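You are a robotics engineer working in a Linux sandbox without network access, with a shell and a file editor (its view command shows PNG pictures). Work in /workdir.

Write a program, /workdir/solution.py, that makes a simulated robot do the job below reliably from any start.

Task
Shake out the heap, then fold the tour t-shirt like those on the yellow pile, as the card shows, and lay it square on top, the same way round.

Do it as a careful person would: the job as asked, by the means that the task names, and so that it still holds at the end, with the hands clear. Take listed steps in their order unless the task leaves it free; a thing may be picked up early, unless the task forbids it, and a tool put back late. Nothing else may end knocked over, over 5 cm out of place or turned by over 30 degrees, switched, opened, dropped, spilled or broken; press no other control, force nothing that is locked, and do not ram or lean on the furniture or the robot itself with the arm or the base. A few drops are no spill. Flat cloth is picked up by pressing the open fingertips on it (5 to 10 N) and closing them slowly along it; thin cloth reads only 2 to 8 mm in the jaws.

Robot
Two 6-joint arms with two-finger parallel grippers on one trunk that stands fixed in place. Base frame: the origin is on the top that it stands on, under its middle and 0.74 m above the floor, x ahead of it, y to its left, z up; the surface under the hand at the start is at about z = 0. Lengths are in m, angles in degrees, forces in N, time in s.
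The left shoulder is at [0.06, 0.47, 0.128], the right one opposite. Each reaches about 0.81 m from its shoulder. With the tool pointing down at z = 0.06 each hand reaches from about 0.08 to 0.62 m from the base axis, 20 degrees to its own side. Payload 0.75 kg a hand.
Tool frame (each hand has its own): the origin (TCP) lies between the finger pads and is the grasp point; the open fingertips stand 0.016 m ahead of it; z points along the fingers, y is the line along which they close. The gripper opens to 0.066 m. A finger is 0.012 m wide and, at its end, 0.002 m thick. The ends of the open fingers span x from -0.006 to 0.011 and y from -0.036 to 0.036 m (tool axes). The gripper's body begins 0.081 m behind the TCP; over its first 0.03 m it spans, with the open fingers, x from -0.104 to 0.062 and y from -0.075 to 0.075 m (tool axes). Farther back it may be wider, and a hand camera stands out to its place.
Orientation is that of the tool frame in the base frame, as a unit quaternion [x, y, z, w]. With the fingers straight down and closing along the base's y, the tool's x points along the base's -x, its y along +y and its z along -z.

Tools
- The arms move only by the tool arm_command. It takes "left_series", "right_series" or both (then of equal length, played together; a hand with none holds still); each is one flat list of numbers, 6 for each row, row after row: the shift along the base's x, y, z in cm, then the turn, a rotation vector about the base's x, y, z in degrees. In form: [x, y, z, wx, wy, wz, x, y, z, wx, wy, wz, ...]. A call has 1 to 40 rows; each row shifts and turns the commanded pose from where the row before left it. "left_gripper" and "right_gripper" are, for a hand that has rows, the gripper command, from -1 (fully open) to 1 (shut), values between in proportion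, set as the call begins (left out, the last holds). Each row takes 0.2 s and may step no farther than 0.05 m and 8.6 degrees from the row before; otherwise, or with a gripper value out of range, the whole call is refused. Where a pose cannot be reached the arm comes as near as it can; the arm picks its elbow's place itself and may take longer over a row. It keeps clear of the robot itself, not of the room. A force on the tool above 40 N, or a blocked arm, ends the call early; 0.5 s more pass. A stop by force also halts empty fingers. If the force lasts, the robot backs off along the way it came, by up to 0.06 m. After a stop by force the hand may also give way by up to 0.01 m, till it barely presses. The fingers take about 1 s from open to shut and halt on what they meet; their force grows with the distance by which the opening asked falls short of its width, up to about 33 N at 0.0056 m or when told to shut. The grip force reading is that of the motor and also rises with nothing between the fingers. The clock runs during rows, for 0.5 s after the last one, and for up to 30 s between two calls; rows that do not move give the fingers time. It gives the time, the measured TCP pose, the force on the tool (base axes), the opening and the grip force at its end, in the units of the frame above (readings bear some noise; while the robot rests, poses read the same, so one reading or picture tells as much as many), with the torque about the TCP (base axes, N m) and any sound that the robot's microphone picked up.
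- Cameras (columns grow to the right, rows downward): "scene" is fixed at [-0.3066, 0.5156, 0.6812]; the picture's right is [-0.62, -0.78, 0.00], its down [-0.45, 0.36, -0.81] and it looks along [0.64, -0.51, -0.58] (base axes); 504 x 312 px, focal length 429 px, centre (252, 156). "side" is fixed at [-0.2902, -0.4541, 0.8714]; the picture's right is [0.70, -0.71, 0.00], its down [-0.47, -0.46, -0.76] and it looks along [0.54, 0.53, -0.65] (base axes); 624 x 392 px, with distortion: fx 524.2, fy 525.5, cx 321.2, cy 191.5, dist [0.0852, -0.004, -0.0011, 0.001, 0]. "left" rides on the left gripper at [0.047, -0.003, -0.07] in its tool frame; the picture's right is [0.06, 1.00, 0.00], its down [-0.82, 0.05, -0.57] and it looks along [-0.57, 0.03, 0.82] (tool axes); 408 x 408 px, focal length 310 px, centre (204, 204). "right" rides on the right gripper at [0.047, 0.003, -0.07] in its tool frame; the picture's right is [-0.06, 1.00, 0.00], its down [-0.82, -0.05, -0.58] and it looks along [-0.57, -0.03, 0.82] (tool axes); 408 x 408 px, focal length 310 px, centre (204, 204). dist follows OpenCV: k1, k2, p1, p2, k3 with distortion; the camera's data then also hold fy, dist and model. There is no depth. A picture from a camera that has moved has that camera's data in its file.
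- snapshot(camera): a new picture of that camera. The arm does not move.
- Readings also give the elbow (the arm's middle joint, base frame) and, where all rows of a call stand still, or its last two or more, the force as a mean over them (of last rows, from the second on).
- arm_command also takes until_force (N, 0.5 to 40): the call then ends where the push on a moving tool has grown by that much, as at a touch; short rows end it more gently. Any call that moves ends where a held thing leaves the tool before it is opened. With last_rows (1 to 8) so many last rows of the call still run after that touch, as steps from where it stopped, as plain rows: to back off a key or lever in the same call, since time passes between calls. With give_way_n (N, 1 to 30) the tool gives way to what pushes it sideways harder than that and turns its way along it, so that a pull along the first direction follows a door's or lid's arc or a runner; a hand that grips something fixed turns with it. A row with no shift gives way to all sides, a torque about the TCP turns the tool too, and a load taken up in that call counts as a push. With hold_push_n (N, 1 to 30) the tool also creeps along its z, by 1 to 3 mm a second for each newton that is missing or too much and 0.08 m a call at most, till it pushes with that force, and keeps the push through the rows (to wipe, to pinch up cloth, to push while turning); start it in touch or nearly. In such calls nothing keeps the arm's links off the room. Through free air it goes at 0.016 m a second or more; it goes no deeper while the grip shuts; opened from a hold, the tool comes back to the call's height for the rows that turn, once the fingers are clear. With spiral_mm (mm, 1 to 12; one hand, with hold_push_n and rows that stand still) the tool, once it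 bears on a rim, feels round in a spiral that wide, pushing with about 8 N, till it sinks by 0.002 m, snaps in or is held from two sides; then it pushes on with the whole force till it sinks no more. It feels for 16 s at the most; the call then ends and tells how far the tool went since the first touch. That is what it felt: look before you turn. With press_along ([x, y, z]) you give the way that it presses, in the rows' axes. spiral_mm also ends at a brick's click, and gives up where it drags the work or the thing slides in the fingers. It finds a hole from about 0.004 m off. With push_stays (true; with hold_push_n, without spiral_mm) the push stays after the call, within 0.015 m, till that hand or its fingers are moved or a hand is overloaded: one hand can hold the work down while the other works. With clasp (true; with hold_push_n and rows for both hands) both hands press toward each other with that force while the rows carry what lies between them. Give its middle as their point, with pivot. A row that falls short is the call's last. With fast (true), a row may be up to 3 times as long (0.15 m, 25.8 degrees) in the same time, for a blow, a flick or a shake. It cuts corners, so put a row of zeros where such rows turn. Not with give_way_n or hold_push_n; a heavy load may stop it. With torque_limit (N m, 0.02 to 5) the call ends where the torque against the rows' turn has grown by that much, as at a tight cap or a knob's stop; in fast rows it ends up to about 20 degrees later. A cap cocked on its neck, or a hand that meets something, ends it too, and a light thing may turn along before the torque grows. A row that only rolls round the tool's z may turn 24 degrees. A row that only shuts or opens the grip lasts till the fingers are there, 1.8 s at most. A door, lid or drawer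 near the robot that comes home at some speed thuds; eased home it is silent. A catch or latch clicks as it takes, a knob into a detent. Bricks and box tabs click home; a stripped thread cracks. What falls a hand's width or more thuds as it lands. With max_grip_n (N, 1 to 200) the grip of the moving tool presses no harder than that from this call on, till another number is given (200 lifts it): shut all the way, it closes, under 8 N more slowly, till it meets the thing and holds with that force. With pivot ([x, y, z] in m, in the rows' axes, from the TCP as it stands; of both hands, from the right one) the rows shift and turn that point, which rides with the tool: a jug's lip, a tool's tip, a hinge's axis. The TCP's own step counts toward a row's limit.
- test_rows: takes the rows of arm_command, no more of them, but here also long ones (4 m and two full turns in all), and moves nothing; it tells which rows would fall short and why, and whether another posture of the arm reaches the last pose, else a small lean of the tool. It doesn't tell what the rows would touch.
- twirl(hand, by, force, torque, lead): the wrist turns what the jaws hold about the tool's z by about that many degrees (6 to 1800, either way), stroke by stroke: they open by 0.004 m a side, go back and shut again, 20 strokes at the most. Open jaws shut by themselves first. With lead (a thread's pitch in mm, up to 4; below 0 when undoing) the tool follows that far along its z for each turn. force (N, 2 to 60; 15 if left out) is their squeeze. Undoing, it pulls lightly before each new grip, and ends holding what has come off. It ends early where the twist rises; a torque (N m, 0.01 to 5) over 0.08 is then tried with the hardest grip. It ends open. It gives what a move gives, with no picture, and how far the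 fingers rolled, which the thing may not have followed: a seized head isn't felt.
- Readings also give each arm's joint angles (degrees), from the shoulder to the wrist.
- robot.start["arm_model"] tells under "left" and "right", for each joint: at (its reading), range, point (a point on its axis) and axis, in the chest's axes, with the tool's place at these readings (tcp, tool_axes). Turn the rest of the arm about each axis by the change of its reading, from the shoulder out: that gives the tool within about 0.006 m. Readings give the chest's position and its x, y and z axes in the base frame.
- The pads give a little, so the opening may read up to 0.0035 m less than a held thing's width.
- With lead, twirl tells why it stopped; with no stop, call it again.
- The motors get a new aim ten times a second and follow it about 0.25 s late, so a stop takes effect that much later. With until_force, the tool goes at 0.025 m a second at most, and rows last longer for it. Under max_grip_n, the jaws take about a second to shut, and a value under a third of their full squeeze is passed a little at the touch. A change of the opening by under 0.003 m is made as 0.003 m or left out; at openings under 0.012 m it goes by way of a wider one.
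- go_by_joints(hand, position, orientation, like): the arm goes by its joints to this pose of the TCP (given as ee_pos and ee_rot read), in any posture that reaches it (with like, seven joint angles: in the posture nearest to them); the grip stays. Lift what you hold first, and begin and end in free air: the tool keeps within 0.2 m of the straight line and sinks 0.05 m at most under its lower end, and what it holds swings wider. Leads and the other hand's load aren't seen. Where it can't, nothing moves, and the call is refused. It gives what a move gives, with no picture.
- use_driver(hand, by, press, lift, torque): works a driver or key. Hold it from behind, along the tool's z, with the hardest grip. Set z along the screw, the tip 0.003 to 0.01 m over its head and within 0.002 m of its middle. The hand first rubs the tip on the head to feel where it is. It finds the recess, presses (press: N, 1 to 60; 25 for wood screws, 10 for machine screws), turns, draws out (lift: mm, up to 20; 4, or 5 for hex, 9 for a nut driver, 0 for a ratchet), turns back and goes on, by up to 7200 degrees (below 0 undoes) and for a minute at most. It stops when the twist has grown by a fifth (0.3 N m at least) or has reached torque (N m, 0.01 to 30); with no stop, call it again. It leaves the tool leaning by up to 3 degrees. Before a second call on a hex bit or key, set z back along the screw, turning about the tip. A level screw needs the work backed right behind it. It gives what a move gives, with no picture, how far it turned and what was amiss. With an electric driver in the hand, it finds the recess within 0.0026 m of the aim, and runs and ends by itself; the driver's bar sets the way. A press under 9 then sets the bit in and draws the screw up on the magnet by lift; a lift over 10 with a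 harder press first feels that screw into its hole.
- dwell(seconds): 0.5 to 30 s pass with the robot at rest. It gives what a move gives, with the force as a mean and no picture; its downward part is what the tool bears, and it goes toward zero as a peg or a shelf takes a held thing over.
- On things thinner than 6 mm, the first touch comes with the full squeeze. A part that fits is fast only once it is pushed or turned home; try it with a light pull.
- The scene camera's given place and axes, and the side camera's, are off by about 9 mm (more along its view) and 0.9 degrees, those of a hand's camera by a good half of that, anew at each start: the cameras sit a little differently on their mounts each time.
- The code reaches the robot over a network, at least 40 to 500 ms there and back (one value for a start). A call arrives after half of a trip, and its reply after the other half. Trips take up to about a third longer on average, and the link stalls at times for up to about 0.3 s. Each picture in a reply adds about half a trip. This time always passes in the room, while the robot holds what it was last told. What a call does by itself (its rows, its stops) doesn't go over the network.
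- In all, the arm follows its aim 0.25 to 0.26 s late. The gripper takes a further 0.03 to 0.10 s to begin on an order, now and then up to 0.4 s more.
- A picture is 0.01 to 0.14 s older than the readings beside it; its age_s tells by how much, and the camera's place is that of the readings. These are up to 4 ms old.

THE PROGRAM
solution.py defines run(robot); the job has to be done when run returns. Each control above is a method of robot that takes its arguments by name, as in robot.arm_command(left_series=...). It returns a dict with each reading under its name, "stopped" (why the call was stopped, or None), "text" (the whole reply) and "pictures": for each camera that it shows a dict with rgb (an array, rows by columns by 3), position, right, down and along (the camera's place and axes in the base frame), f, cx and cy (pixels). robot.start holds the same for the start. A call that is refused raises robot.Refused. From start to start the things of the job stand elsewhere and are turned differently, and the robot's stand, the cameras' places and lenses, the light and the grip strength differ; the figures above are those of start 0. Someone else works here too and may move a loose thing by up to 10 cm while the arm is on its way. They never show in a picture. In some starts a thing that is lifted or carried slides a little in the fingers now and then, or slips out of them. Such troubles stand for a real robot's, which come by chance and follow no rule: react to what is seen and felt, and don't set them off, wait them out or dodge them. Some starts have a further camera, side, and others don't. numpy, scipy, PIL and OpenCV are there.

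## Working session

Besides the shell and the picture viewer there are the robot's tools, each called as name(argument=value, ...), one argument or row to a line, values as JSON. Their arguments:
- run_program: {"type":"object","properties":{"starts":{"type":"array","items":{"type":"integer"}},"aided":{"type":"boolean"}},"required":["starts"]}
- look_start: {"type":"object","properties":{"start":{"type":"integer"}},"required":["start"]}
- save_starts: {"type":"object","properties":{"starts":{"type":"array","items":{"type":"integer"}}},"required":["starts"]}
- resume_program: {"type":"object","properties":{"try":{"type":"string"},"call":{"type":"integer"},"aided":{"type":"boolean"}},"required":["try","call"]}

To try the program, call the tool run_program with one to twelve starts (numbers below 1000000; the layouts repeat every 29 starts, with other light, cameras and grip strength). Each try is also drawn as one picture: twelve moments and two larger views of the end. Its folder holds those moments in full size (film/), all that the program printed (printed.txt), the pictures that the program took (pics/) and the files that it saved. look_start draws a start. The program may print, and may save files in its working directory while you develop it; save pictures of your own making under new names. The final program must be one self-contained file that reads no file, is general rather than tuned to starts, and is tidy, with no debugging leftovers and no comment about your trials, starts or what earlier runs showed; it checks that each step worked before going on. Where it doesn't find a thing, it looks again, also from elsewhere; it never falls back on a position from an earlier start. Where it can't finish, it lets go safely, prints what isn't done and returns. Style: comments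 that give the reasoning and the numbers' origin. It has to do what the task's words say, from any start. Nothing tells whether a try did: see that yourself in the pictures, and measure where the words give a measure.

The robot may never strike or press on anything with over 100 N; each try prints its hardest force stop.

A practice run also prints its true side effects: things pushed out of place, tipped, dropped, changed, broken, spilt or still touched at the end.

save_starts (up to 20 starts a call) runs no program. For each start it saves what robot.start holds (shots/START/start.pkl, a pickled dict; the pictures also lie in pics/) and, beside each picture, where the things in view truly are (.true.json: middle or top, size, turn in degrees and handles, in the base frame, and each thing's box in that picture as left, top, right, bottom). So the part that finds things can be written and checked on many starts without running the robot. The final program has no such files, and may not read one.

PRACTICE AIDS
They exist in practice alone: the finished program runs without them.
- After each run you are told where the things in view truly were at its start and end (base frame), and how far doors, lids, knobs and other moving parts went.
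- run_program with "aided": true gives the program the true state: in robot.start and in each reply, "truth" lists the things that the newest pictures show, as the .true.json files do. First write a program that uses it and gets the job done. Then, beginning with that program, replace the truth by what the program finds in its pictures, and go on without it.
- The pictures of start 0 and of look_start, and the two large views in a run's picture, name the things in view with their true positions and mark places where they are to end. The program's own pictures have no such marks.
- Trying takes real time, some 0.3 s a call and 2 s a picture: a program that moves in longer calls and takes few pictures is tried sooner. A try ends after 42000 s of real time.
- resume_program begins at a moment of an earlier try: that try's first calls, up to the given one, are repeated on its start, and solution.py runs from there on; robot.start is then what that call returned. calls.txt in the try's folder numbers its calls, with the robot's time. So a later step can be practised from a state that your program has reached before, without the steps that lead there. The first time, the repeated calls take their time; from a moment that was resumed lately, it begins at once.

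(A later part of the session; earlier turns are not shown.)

View /workdir/view/a.jpg

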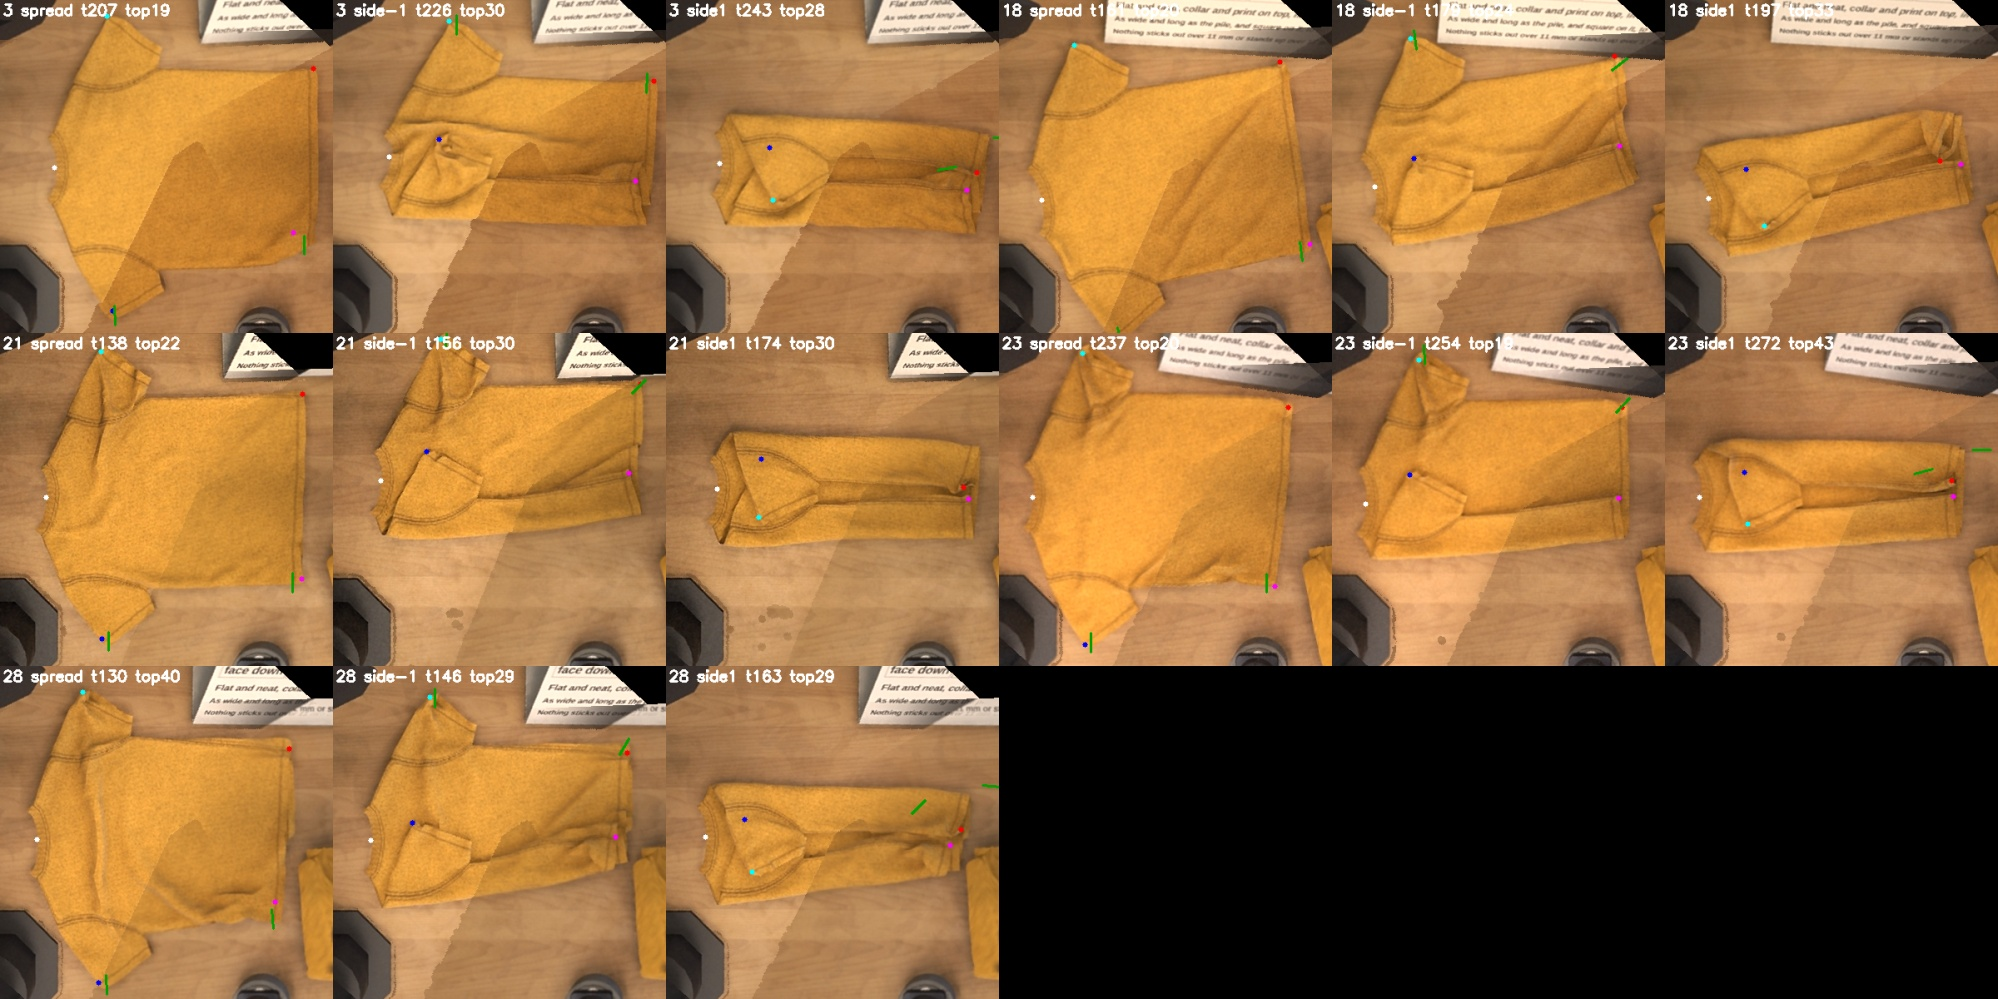

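```bash
cd /workdir; ls; wc -l src/*.py dev/*.py
```

```text
dev
old
pics
runs
shots
solution.py
src
src_B
start0
view
   158 src/10_kin.py
   242 src/20_cam.py
   188 src/30_arms.py
   222 src/40_see.py
    75 src/50_table.py
   142 src/60_hands.py
    73 src/70_job.py
   231 src/72_spread.py
   145 src/74_fold.py
    21 src/76_run.py
    61 dev/ba0.py
    27 dev/ba1.py
     6 dev/build.py
    47 dev/cal_run.py
    31 dev/card.py
   220 dev/cloth.py
    13 dev/cmp.py
    13 dev/col.py
    32 dev/cov.py
    15 dev/cov2.py
     7 dev/crop.py
    10 dev/d1.py
     7 dev/d2.py
    12 dev/dims.py
    16 dev/ds.py
     7 dev/dur.py
    23 dev/e1.py
    49 dev/ex.py
    19 dev/f1.py
    11 dev/f2.py
    14 dev/f3.py
   172 dev/fake.py
    18 dev/goA.py
    62 dev/goB.py
    73 dev/goC.py
    10 dev/goS.py
    11 dev/hang.py
   202 dev/jit.py
    15 dev/k1.py
    30 dev/kin.py
    23 dev/lay.py
     8 dev/lib.py
    28 dev/logged.py
    13 dev/m.py
    21 dev/many.py
    19 dev/mont.py
    32 dev/o1.py
    35 dev/o2.py
    38 dev/o3.py
     7 dev/pick.py
    23 dev/pile0.py
     9 dev/pile1.py
    10 dev/q.py
     5 dev/q2.py
    17 dev/q3.py
    12 dev/r1.py
    11 dev/r10.py
    22 dev/r11.py
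    12 dev/r12.py
    14 dev/r13.py
    15 dev/r2.py
    32 dev/r3.py
    11 dev/r4.py
    23 dev/r5.py
    16 dev/r6.py
    12 dev/r7.py
    11 dev/r8.py
    15 dev/r9.py
    19 dev/rl.py
   167 dev/runA.py
    21 dev/s1.py
     8 dev/sheet.py
     8 dev/st.py
    13 dev/surv.py
    11 dev/sv.py
     8 dev/t1.py
    33 dev/t2.py
    14 dev/t3.py
    20 dev/t4.py
     7 dev/t5.py
    27 dev/tips.py
    20 dev/top.py
    19 dev/tops.py
    13 dev/tryA.py
     9 dev/tryB.py
     9 dev/zoom.py
  3650 total
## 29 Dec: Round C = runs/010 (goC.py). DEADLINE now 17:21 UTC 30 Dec
```

```bash
cd /workdir; cat src/10_kin.py src/20_cam.py
```

```text
import itertools

import cv2
import numpy as np
from scipy.spatial import cKDTree
from scipy.spatial.transform import Rotation

HANDS = ("left", "right")
OTHER = {"left": "right", "right": "left"}
UP = np.array([0.0, 0.0, 1.0])


class Trouble(Exception):
    """A step did not have the effect that it should have had."""


# ---------------------------------------------------------------- geometry

def rx(deg):
    c, s = np.cos(np.radians(deg)), np.sin(np.radians(deg))
    return np.array([[1, 0, 0], [0, c, -s], [0, s, c]])


def ry(deg):
    c, s = np.cos(np.radians(deg)), np.sin(np.radians(deg))
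    return np.array([[c, 0, s], [0, 1, 0], [-s, 0, c]])


def rz(deg):
    c, s = np.cos(np.radians(deg)), np.sin(np.radians(deg))
    return np.array([[c, -s, 0], [s, c, 0], [0, 0, 1]])


def turn(vector):
    """Rotation matrix of a rotation vector in degrees."""
    return cv2.Rodrigues(np.radians(np.asarray(vector, float)))[0]


def turn_vector(matrix):
    return Rotation.from_matrix(matrix).as_rotvec(degrees=True)


def unit(v):
    v = np.asarray(v, float)
    return v / np.maximum(np.linalg.norm(v, axis=-1, keepdims=True), 1e-12)


def length(v):
    return np.linalg.norm(v, axis=-1)


def heading(v):
    return np.degrees(np.arctan2(v[1], v[0]))


def toward(deg):
    return rz(deg)[:2, 0]


def wrap(deg):
    return (deg + 180) % 360 - 180


def at(xy, z):
    return np.array([xy[0], xy[1], z], float)


# -------------------------------------------------------------- kinematics
# Link lengths, the upper arm's crank angle and the joint ranges are those of
# robot.start["arm_model"], less its third joint, which is locked. The elbow
# alone has less room than given there: it folds to 153 degrees.

SHOULDER = {"left": np.array([0.06, 0.47, 0.128]), "right": np.array([0.06, -0.47, 0.128])}
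UPPER_ARM, FOREARM, HAND, CRANK = 0.3059, 0.300, 0.1997, 11.25
JOINT_LOW = np.array([-175.0, -104, 2, -175, -105, -175])
JOINT_HIGH = np.array([175.0, 70, 153, 175, 126, 175])
FLANGE = np.array([[0.0, 0, 1], [0, 1, 0], [-1, 0, 0]])
TIP = 0.016          # the fingertips stand this far ahead of the TCP
FULL_OPENING = 0.066


def links(hand, q):
    """Elbow, wrist, TCP and tool axes at the joint angles q (right-handed on both arms)."""
    fore = rz(q[0]) @ ry(q[1] + q[2] - 90)
    elbow = SHOULDER[hand] + rz(q[0]) @ ry(q[1] + CRANK)[:, 2] * UPPER_ARM
    wrist = elbow + fore[:, 0] * FOREARM
    axes = fore @ rx(q[3]) @ ry(q[4]) @ rx(q[5]) @ FLANGE
    return elbow, wrist, wrist + axes[:, 2] * HAND, axes


def joints(hand, pos, axes):
    """Joint angles for a pose, elbow up and wrist bent forward; beyond reach, the arm is straight."""
    w = pos - axes[:, 2] * HAND - SHOULDER[hand]
    d = np.clip(length(w), 0.05, UPPER_ARM + FOREARM - 1e-6)
    raised = np.arccos((UPPER_ARM**2 + d * d - FOREARM**2) / (2 * UPPER_ARM * d))
    shoulder = np.degrees(np.arctan2(length(w[:2]), w[2]) - raised) - CRANK
    elbow = np.degrees(np.arccos((d * d - UPPER_ARM**2 - FOREARM**2) / (2 * UPPER_ARM * FOREARM))) + CRANK
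    m = (rz(heading(w)) @ ry(shoulder + elbow - 90)).T @ axes @ FLANGE.T
    wrist = [np.arctan2(m[1, 0], -m[2, 0]), np.arccos(np.clip(m[0, 0], -1, 1)), np.arctan2(m[0, 1], m[0, 2])]
    return np.array([heading(w), shoulder, elbow, *np.degrees(wrist)])


# A pose is [x, y, z, out, side, roll]: the TCP, how far the fingers lean from straight down
# (away from the shoulder, and to the left of that) and their roll; at roll 0 they close across
# the arm's own upright plane. Straight lines between such poses never wind the wrist up.

DOWN = ry(90) @ FLANGE
WRIST_REACH = UPPER_ARM + FOREARM - 0.018     # a quite straight elbow follows badly
WRIST_NEAR = 0.216      # with the elbow folded to 3 degrees from its stop


def place(point, out=0.0, side=0.0, roll=0.0):
    return np.r_[point, out, side, roll].astype(float)


def bearing(hand, point):
    return heading(np.asarray(point)[:2] - SHOULDER[hand][:2])


def axes_of(hand, pose):
    return rz(bearing(hand, pose)) @ turn((pose[4], -pose[3], 0)) @ DOWN @ rz(pose[5])


def pose_of(hand, pos, axes):
    local = rz(-bearing(hand, pos)) @ axes
    lean = unit(np.cross(-UP, local[:, 2])) * np.degrees(np.arccos(np.clip(-local[2, 2], -1, 1)))
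    return place(pos, -lean[1], lean[0], heading((DOWN.T @ turn(-lean) @ local)[:, 0]))


def beyond(hand, pose, count=6):
    """How far a pose is out of reach in metres; a degree past the range of the first joints counts 1 mm."""
    axes = axes_of(hand, pose)
    q = joints(hand, pose[:3], axes)
    past = np.maximum(JOINT_LOW + 3 - q, q - JOINT_HIGH + 3)[:count].max()
    return max(length(pose[:3] - axes[:, 2] * HAND - SHOULDER[hand]) - WRIST_REACH, past / 1000, 0)


def cramped(hand, pose):
    """Whether the fingers point out so far that the wrist is too near the shoulder, or nearly straight."""
    axes, outward = axes_of(hand, pose), pose[:3] - SHOULDER[hand]
    wrist, q = outward - axes[:, 2] * HAND, joints(hand, pose[:3], axes)
    return length(wrist) < WRIST_NEAR or wrist[:2] @ unit(outward[:2]) < 0.055 or q[4] * np.cos(np.radians(q[3])) < 18


def eased(hand, pose):
    """The pose, leaning as much out or in as its place calls for, rolled within range, or else drawn in."""
    pose = np.array(pose, float)
    while beyond(hand, pose, 5) > 0 and not cramped(hand, pose):
        pose[3] += 1
    while cramped(hand, pose) and pose[3] > -50:
        pose[3] -= 1
    rolled = pose[5] + wrap(joints(hand, pose[:3], axes_of(hand, pose))[5] - pose[5])
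    pose[5] += np.clip(rolled, -170, 170) - rolled
    for _ in range(25):
        if beyond(hand, pose, 5) == 0:
            break
        pose[:3] -= 0.004 * unit(pose[:3] - axes_of(hand, pose)[:, 2] * HAND - SHOULDER[hand])
    return pose
# ----------------------------------------------------------------- cameras

# The hand cameras' nominal place and axes (right, down, along) in the tool frame.
MOUNT = {hand: (np.array([0.047, -0.003 * s, -0.070]), rz(-3.46 * s) @ ry(-35.07) @ rz(90))
         for hand, s in (("left", 1), ("right", -1))}

# Maps of the table top: rows run toward -x, columns toward -y, over all that the hands reach.
CELL = 0.002
MAP_CORNER = np.array([0.76, 0.70])
MAP_SHAPE = (440, 640)


def map_xy(cells):
    """Table coordinates of map cells given as (column, row)."""
    return MAP_CORNER - CELL * np.asarray(cells, float)[..., ::-1]


def map_cell(xy):
    return ((MAP_CORNER - np.asarray(xy, float)[..., :2]) / CELL)[..., ::-1]


class Picture:
    """A picture without lens distortion, with the pose of its camera as given and as corrected."""

    def __init__(self, name, data, opening=FULL_OPENING):
        self.name, self.opening = name, opening
        # Pixel centres lie at whole numbers here, so the given centre moves by half a pixel.
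        self.lens = np.array([[data["f"], 0, data["cx"] - 0.5],
                              [0, data.get("fy", data["f"]), data["cy"] - 0.5], [0, 0, 1]])
        self.rgb = np.ascontiguousarray(data["rgb"], dtype=np.uint8)
        if data.get("dist") is not None:
            self.rgb = cv2.undistort(self.rgb, self.lens, np.asarray(data["dist"], float))
        u, _, vt = np.linalg.svd(np.column_stack([data["right"], data["down"], data["along"]]))
        self.given = np.asarray(data["position"], float), u @ vt
        self.pos, self.axes = self.given

    def project(self, points):
        p = (np.asarray(points) - self.pos) @ self.axes @ self.lens.T
        return p[..., :2] / np.maximum(p[..., 2:], 1e-4)

    def rays(self, pixels):
        p = (np.asarray(pixels, float) - self.lens[:2, 2]) / np.diag(self.lens)[:2]
        return p @ self.axes[:, :2].T + self.axes[:, 2]

    def on_plane(self, pixels, point=(0, 0, 0), normal=UP):
        d = self.rays(pixels)
        return self.pos + d * ((point - self.pos) @ normal / (d @ normal))[..., None]

    def onto(self, image, origin, column_step, row_step, shape):
        """The image as it falls on a plane in the room; nothing from behind the camera."""
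        h = self.lens @ self.axes.T @ np.column_stack([column_step, row_step, origin - self.pos])
        out = cv2.warpPerspective(image, h, shape[::-1], flags=cv2.INTER_LINEAR | cv2.WARP_INVERSE_MAP)
        out[h[2, 0] * np.arange(shape[1]) + h[2, 1] * np.arange(shape[0])[:, None] + h[2, 2] < 0.02] = 0
        return out

    def on_map(self, image, z=0.0):
        return self.onto(image, at(MAP_CORNER, z), (0, -CELL, 0), (-CELL, 0, 0), MAP_SHAPE)


def blur(image, sigma):
    return cv2.GaussianBlur(np.asarray(image, np.float32), (0, 0), sigma)


def disc(radius):
    return cv2.getStructuringElement(cv2.MORPH_ELLIPSE, (2 * radius + 1, 2 * radius + 1))


def grow(mask, radius):
    return cv2.dilate(mask.astype(np.uint8), disc(radius)) > 0


def shrink(mask, radius):
    return cv2.erode(mask.astype(np.uint8), disc(radius)) > 0


def grain(picture):
    """The wood's grain as a map of even contrast, and where bare wood is seen."""
    top = picture.on_map(picture.rgb).astype(np.float32) + 1
    soft = blur(top, 1)
    saturation = 1 - soft[..., 2] / soft[..., 0]
    # Robot, card and floor are grey; of the rest, the wood is the least saturated large part.
    wood = (saturation > 0.25) & (soft[..., 0] > 50)
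    if wood.any():
        wood &= abs(saturation - np.percentile(saturation[wood], 35)) < 0.1
    wood = shrink(wood, 3).astype(np.float32)
    shade = np.log(top[..., 1] + top[..., 2] + top[..., 0]) * wood
    band = (blur(shade, 0.9) / (blur(wood, 0.9) + 1e-3) - blur(shade, 4) / (blur(wood, 4) + 1e-3)) * wood
    return band / np.sqrt(cv2.blur(band * band, (27, 27)) + 1e-5), wood


def grain_matches(first, second, search, most=40, half=24):
    """Table points in two grain maps that show the same patch of wood, search cells apart at most."""
    shared = cv2.blur(first[1] * second[1], (2 * half, 2 * half))
    edge = half + search
    spots = np.argwhere(shared[edge:-edge:half, edge:-edge:half] > 0.75) * half + edge
    found = []
    for r, c in spots[np.linspace(0, len(spots) - 1, min(most, len(spots))).astype(int)]:
        score = cv2.matchTemplate(second[0][r - edge:r + edge, c - edge:c + edge],
                                  first[0][r - half:r + half, c - half:c + half], cv2.TM_CCOEFF_NORMED)
        i, j = np.unravel_index(score.argmax(), score.shape)
        if score[i, j] > 0.5 and 0 < min(i, j) and max(i, j) < 2 * search:
            peak = [0.5 * (s[0] - s[2]) / (s[0] - 2 * s[1] + s[2] - 1e-9)
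                    for s in (score[i, j - 1:j + 2], score[i - 1:i + 2, j])]
            found.append([at(map_xy((c, r)), 0), at(map_xy(np.array([c + j, r + i]) - search + peak), 0)])
    return np.array(found).reshape(-1, 2, 3)


def table_point_slopes(picture, pixels):
    """Table points under pixels, and their change with the camera's shift (m) and turn (degrees)."""
    points = picture.on_plane(pixels)
    arm = points - picture.pos
    moved = np.concatenate([np.broadcast_to(np.eye(3), (len(arm), 3, 3)),
                            np.radians(np.cross(np.eye(3), arm[:, None]))], axis=1)
    slopes = moved[..., :2] - moved[..., 2:] * (arm[:, None, :2] / arm[:, None, 2:])
    return points[:, :2], slopes.transpose(0, 2, 1)


def fingertip_pixels(pictures):
    """For each open finger, the innermost column and the topmost row of its dark outline."""
    red = np.median([p.rgb[..., 0] for p in pictures], axis=0).astype(np.float32)
    # Open fingers come in from both sides at mid height and leave the middle free.
    level = (np.median(red[100:180, 140:270]) + np.median(red[190:230, np.r_[15:45, 363:393]])) / 2
    parts = cv2.connectedComponents((cv2.resize(red, None, fx=4, fy=4) < level).astype(np.uint8))[1]
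    found = []
    for sign, column in ((1, 30), (-1, 378)):
        v, u = (np.array(np.nonzero(parts == parts[4 * 205, 4 * column])) + 0.5) / 4 - 0.5
        found += [sign * np.sort(sign * u)[-20:].mean(), np.sort(v)[:20].mean()]
    return np.array(found)


class Calibration:
    """What is off in the arms' readings and the cameras' mounts, found from the wood's grain.

    All cameras see the same table top, so all their maps of it have to agree. The
    unknowns of an arm are its joints' zeros, a shift of the whole arm and its
    camera's mount; those of a fixed camera are its shift and turn. Their spreads (degrees
    and metres) follow the tolerances in the robot's description.
    """
    ARM_SPREAD = np.r_[0.4, 0.25, 0.25, 2.5, 1.5, 1.5, [0.0015] * 3, [0.005] * 3, [0.4] * 3]
    FIXED_SPREAD = np.r_[[0.007] * 3, [0.7] * 3]
    PLAY = np.r_[[0.0005] * 3, [0.1] * 3]     # what is left over in any one hand picture

    def __init__(self, names):
        self.errors = {n: np.zeros(len(self.ARM_SPREAD) if n in HANDS else 6) for n in names}

    def true_tool(self, hand, pos, axes, e=None):
        """Where the tool truly is when it reads pos and axes."""
        e = self.errors[hand] if e is None else e
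        q = joints(hand, pos, axes)
        true_pos, true_axes = links(hand, q + e[:6])[2:]
        return pos + true_pos - links(hand, q)[2] + e[6:9], true_axes

    def reading_for(self, hand, pos, axes):
        """What the tool has to read in order to be truly at pos and axes."""
        read_pos, read_axes = pos, axes
        for _ in range(2):
            got_pos, got_axes = self.true_tool(hand, read_pos, read_axes)
            read_pos, read_axes = read_pos + pos - got_pos, axes @ got_axes.T @ read_axes
        return read_pos, read_axes

    def mount(self, hand, e=None):
        e = self.errors[hand] if e is None else e
        return MOUNT[hand][0] + e[9:12], turn(e[12:]) @ MOUNT[hand][1]

    def camera(self, picture, e=None):
        e = self.errors[picture.name] if e is None else e
        pos, axes = picture.given
        if picture.name not in HANDS:
            return pos + e[:3], turn(e[3:]) @ axes
        tool = axes @ MOUNT[picture.name][1].T
        pos, tool = self.true_tool(picture.name, pos - tool @ MOUNT[picture.name][0], tool, e)
        offset, axes = self.mount(picture.name, e)
        return pos + tool @ offset, tool @ axes

    def correct(self, picture):
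        picture.pos, picture.axes = self.camera(picture)
        return picture

    def tip_pixels(self, picture, e):
        """What fingertip_pixels should give: the two corners of each finger's 12 mm wide end."""
        offset, axes = self.mount(picture.name, e)
        corners = np.array([[x, y * FULL_OPENING / 2, TIP] for y in (-1, 1) for x in (-0.004, 0.008)])
        p = (corners - offset) @ axes @ picture.lens.T
        return p[[0, 1, 2, 3], [0, 1, 0, 1]] / p[:, 2]

    def fit(self, pictures):
        """Adjust all unknowns to the pictures; returns the number of matches and their median miss."""
        tips = {h: fingertip_pixels([p for p in pictures if p.name == h]) for h in HANDS}
        play = np.zeros((len(pictures), 6))
        # 6 degrees seen from 0.4 m are 21 cells; once roughly fitted, a short search is safer.
        for search in (22, 6):
            maps = [grain(p) for p in pictures]
            pairs = []
            for i, first in enumerate(pictures):
                for j, second in enumerate(pictures[:i]):
                    m = grain_matches(maps[i], maps[j], search)
                    if len(m) > 2:
                        pairs.append((i, first.project(m[:, 0]), j, second.project(m[:, 1])))
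            if not pairs:
                return 0, np.inf
            for tolerance in np.geomspace(search * CELL / 2, 0.001, 5):
                misses = self.improve(pictures, pairs, tips, play, tolerance)
        return len(misses), float(np.median(misses))

    def improve(self, pictures, pairs, tips, play, tolerance):
        """One Gauss-Newton step, in which matches that miss by more than the tolerance count little."""
        names, n = list(self.errors), 6 * len(pictures)
        ends = n + np.cumsum([len(self.errors[k]) for k in names])
        part = {k: slice(end - len(self.errors[k]), end) for k, end in zip(names, ends)}
        spread = np.concatenate([self.PLAY * (1 if p.name in HANDS else 0.01) for p in pictures]
                                + [self.ARM_SPREAD if k in HANDS else self.FIXED_SPREAD for k in names])
        chain = np.eye(n, len(spread)) * spread    # camera poses by unknowns, in units of their spread
        for i, p in enumerate(pictures):
            pos, axes = self.camera(p)
            moved = [self.camera(p, self.errors[p.name] + d) for d in np.diag(0.1 * spread[part[p.name]])]
            chain[6 * i:6 * i + 6, part[p.name]] = 10 * np.hstack(
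                [[m[0] - pos for m in moved], turn_vector([m[1] @ axes.T for m in moved])]).T
        normal, pull, misses = np.zeros((n, n)), np.zeros(n), []
        for i, first, j, second in pairs:
            (a, da), (b, db) = table_point_slopes(pictures[i], first), table_point_slopes(pictures[j], second)
            misses += list(length(a - b))
            weight = 1 / np.hypot(tolerance, length(a - b))
            slopes = (np.concatenate([da, -db], axis=2) * weight[:, None, None]).reshape(-1, 12)
            index = np.r_[6 * i:6 * i + 6, 6 * j:6 * j + 6]
            normal[np.ix_(index, index)] += slopes.T @ slopes
            pull[index] += slopes.T @ ((a - b) * weight[:, None]).ravel()
        state = np.concatenate([play.ravel()] + [self.errors[k] for k in names]) / spread
        normal, pull = chain.T @ normal @ chain + np.eye(len(state)), chain.T @ pull + state
        for hand in HANDS:
            p, e = next(p for p in pictures if p.name == hand), self.errors[hand]
            now = self.tip_pixels(p, e)
            slopes = 10 * np.array([self.tip_pixels(p, e + d) - now for d in np.diag(0.1 * self.ARM_SPREAD)]).T
            if abs(now - tips[hand]).max() < 60:    # farther off than any mount: not the fingers
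                normal[part[hand], part[hand]] += slopes.T @ slopes / 4
                pull[part[hand]] += slopes.T @ (now - tips[hand]) / 4
        state = (state - np.linalg.solve(normal, pull)) * spread
        play[:] = state[:n].reshape(-1, 6)
        self.errors = {k: state[part[k]] for k in names}
        for p, rest in zip(pictures, play):
            pos, axes = self.camera(p)
            p.pos, p.axes = pos + rest[:3], turn(rest[3:]) @ axes
        return misses
```

```bash
cd /workdir; cat src/30_arms.py
```

```text
# -------------------------------------------------------------------- room

class Room:
    """What the arms have to keep clear of: card, pile, table, the cameras' post and each other."""
    MARGIN = 0.012
    # Balls (x, y, z, radius in tool axes) that fill the gripper's extents as described.
    GRIPPER = np.array([[0, -0.053, -0.098, 0.022], [0, 0.053, -0.098, 0.022], [0.037, 0, -0.1, 0.025],
                        [-0.078, 0, -0.103, 0.027], [-0.04, 0, -0.108, 0.03], [0, 0, -0.115, 0.037],
                        [0, 0, -0.16, 0.037], [0, -0.035, -0.045, 0.016], [0, 0.035, -0.045, 0.016]])
    POST, POST_FOOT, ARM_FOOT = 0.025, 0.05, 0.095      # radii
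    # Small steps of a pose that count alike: leaning is preferred to leaving the place.
    STEPS = np.diag([0.0005, 0.0005, 0, 1, 1, 0])[[0, 1, 3, 4]]

    def __init__(self, solid=((9.0, 9.0, 0.0),)):
        self.solid = cKDTree(solid)

    def balls(self, hand, pose):
        axes = axes_of(hand, pose)
        elbow, wrist = links(hand, joints(hand, pose[:3], axes))[:2]
        return (np.vstack([pose[:3] + self.GRIPPER[:, :3] @ axes.T, np.linspace(wrist, elbow, 10)]),
                np.r_[self.GRIPPER[:, 3], np.full(10, 0.035)])

    def gap(self, poses):
        """The least clearance of one or both arms; the fingertips themselves may touch."""
        balls = {h: self.balls(h, p) for h, p in poses.items()}
        gaps = []
        for hand, (points, radii) in balls.items():
            post = length(points[:, :2]) - np.where(points[:, 2] < 0.08, self.POST_FOOT, self.POST)
            foot = np.where(points[:, 2] < 0.19, length(points[:, :2] - SHOULDER[hand][:2]) - self.ARM_FOOT, 1)
            gaps.append((np.min([post, foot, points[:, 2], self.solid.query(points)[0]], axis=0) - radii).min())
        return min(*gaps, self.between(*balls.values()))

    @staticmethod
    def between(first, second=None):
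        return (length(first[0][:, None] - second[0]) - first[1][:, None] - second[1]).min() if second else np.inf

    def cleared(self, poses, movable):
        """The poses, with those of the movable hands leaned and shifted till they are in reach and clear."""
        poses = {h: eased(h, p) if h in movable else p for h, p in poses.items()}
        for _ in range(12):
            gap = self.gap(poses)
            if gap > self.MARGIN - 0.002:
                break
            gains = np.array([[self.gap({**poses, h: eased(h, poses[h] + s)}) - gap for s in self.STEPS]
                              for h in movable])
            if not gains.any():
                break
            steps = gains * min((self.MARGIN - gap) / (gains**2).sum(), 8 / abs(gains).max())
            poses.update({h: eased(h, poses[h] + s @ self.STEPS) for h, s in zip(movable, steps)})
        return poses


# -------------------------------------------------------------------- arms

ROW = 0.2                           # seconds
PLAIN_ROW, FAST_ROW = (0.049, 8.4), (0.147, 25.0)     # a little under the limits of a row
BRISK, CALM, GENTLE = 0.45, 0.24, 0.12    # speeds in m/s


class Arms:
    """Both arms, with the poses that they were last sent to, all in true (calibrated) terms."""

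    def __init__(self, robot):
        self.robot, self.reply = robot, robot.start
        self.calibration = Calibration(set(robot.start["pictures"]) | set(HANDS))
        self.room = Room()
        self.opening = {h: robot.start[h + "_width"] for h in HANDS}
        self.aim, self.pose = {}, {}
        self.take_readings()

    def take_readings(self):
        """After a stop the robot aims at where its hands are, and so must the next rows."""
        self.aim = {h: (np.array(self.reply[h + "_ee_pos"], float),
                        Rotation.from_quat(self.reply[h + "_ee_rot"]).as_matrix()) for h in HANDS}
        self.update_poses()

    def update_poses(self):
        self.pose = {h: pose_of(h, *self.calibration.true_tool(h, *self.aim[h])) for h in HANDS}

    def width(self, hand):
        return self.reply[hand + "_width"]

    def holds(self, hand):
        """Empty shut jaws read 0, and cloth in them 2 mm or more."""
        return self.opening[hand] == 0 and self.width(hand) > 0.0007

    def move(self):
        return Move(self)

    def play(self, paths, openings):
        """Run one row for each pose of the paths; returns why the robot stopped, if it did."""
        moving = [h for h in HANDS if h in openings or np.ptp(paths[h], axis=0).any()]
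        aims = {h: [self.aim[h]] + [self.calibration.reading_for(h, p[:3], axes_of(h, p)) for p in paths[h][1:]]
                for h in moving or HANDS}
        rows = np.array([[np.r_[b[0] - a[0], turn_vector(b[1] @ a[1].T)] for a, b in zip(aim, aim[1:])]
                         for aim in aims.values()])
        steps = np.stack([length(rows[..., :3]), length(rows[..., 3:])], axis=-1).max(axis=0)
        options = {"fast": True} if (steps > PLAIN_ROW).any() else {}
        parts = np.maximum(np.ceil((steps / FAST_ROW).max(axis=1)), 1).astype(int)
        rows = np.repeat(rows / parts[:, None], parts, axis=1) * [100, 100, 100, 1, 1, 1]
        options.update({h + "_gripper": 1 - 2 * w / FULL_OPENING for h, w in openings.items()})
        self.opening.update(openings)
        text = ""
        for first in range(0, rows.shape[1], 40):
            series = {h + "_series": r[first:first + 40].ravel().round(4).tolist() for h, r in zip(aims, rows)}
            self.reply = self.robot.arm_command(**series, **options)
            text += self.reply["text"]
            if self.reply["stopped"]:
                self.take_readings()
                return self.reply["stopped"]
        for hand in aims:
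            self.aim[hand], self.pose[hand] = aims[hand][-1], paths[hand][-1]
            if hand + " hand out of reach" in text:
                self.anchor(hand)
        return None

    def anchor(self, hand):
        """A row that falls short shifts all that follow it; a move by joints sets the aim right again."""
        pos, axes = self.aim[hand]
        try:
            self.reply = self.robot.go_by_joints(
                hand=hand, position=pos.tolist(), orientation=Rotation.from_matrix(axes).as_quat().tolist(),
                like=list(self.reply[hand + "_joint angles"]))
        except self.robot.Refused:
            self.take_readings()


class Move:
    """Legs of a movement of both hands, gathered so that they run without a halt between them."""

    def __init__(self, arms):
        self.arms = arms
        self.paths = {h: [arms.pose[h]] for h in HANDS}
        self.last = dict(arms.pose)

    def to(self, goals, speed=BRISK, rows=None):
        """A straight leg to a pose, or to a point with the fingers as they are, for each hand named."""
        room, named = self.arms.room, list(goals)
        self.last.update({h: np.r_[g, self.last[h][len(g):]] for h, g in goals.items()})
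        first = {h: path[-1] for h, path in self.paths.items()}
        final = room.cleared({**first, **{h: self.last[h] for h in named}}, named)
        steps = {h: final[h] - first[h] for h in HANDS}
        if rows is None:
            rows = max(int(np.ceil(max(length(s[:3]) / (speed * ROW), length(s[3:]) / 21, 0.1)))
                       for s in steps.values())
        for k in range(1, rows + 1):
            poses = room.cleared({h: first[h] + steps[h] * k / rows for h in HANDS}, named)
            for hand in HANDS:
                self.paths[hand].append(poses[hand])
        return self

    def by(self, shift, hands=HANDS, speed=BRISK, rows=None):
        return self.to({h: self.last[h][:3] + shift for h in hands}, speed, rows)

    def wait(self, seconds):
        for path in self.paths.values():
            path += [path[-1]] * round(seconds / ROW)
        return self

    def run(self, openings=None):
        return self.arms.play(self.paths, openings or {})


def fingertips(axes, opening):
    """The corners of both fingers' ends, from the TCP."""
    return np.array([[x, y * opening / 2, TIP] for x in (-0.004, 0.008) for y in (-1, 1)]) @ axes.T


def touching(hand, point, axes, opening):
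    """The pose with the middle between the fingertips over a point and the lowest of them at its height."""
    tips = fingertips(axes, opening)
    return pose_of(hand, point - at(tips.mean(axis=0), tips[:, 2].min()), axes)


def raised(poses, height):
    return {h: p + [0, 0, height, 0, 0, 0] for h, p in poses.items()}


def viewing(hand, point, target, roll):
    """The pose at point, near the roll given, that shows the target just clear of the fingertips."""
    offset, camera = MOUNT[hand]
    axes = axes_of(hand, place(point, roll=roll))
    for _ in range(3):
        sight = unit(target - point - axes @ offset)
        axes = turn(np.degrees(np.cross(axes @ camera @ unit((0, -0.2, 1)), sight))) @ axes
    pose = pose_of(hand, point, axes)
    pose[5] = roll
    return pose
```

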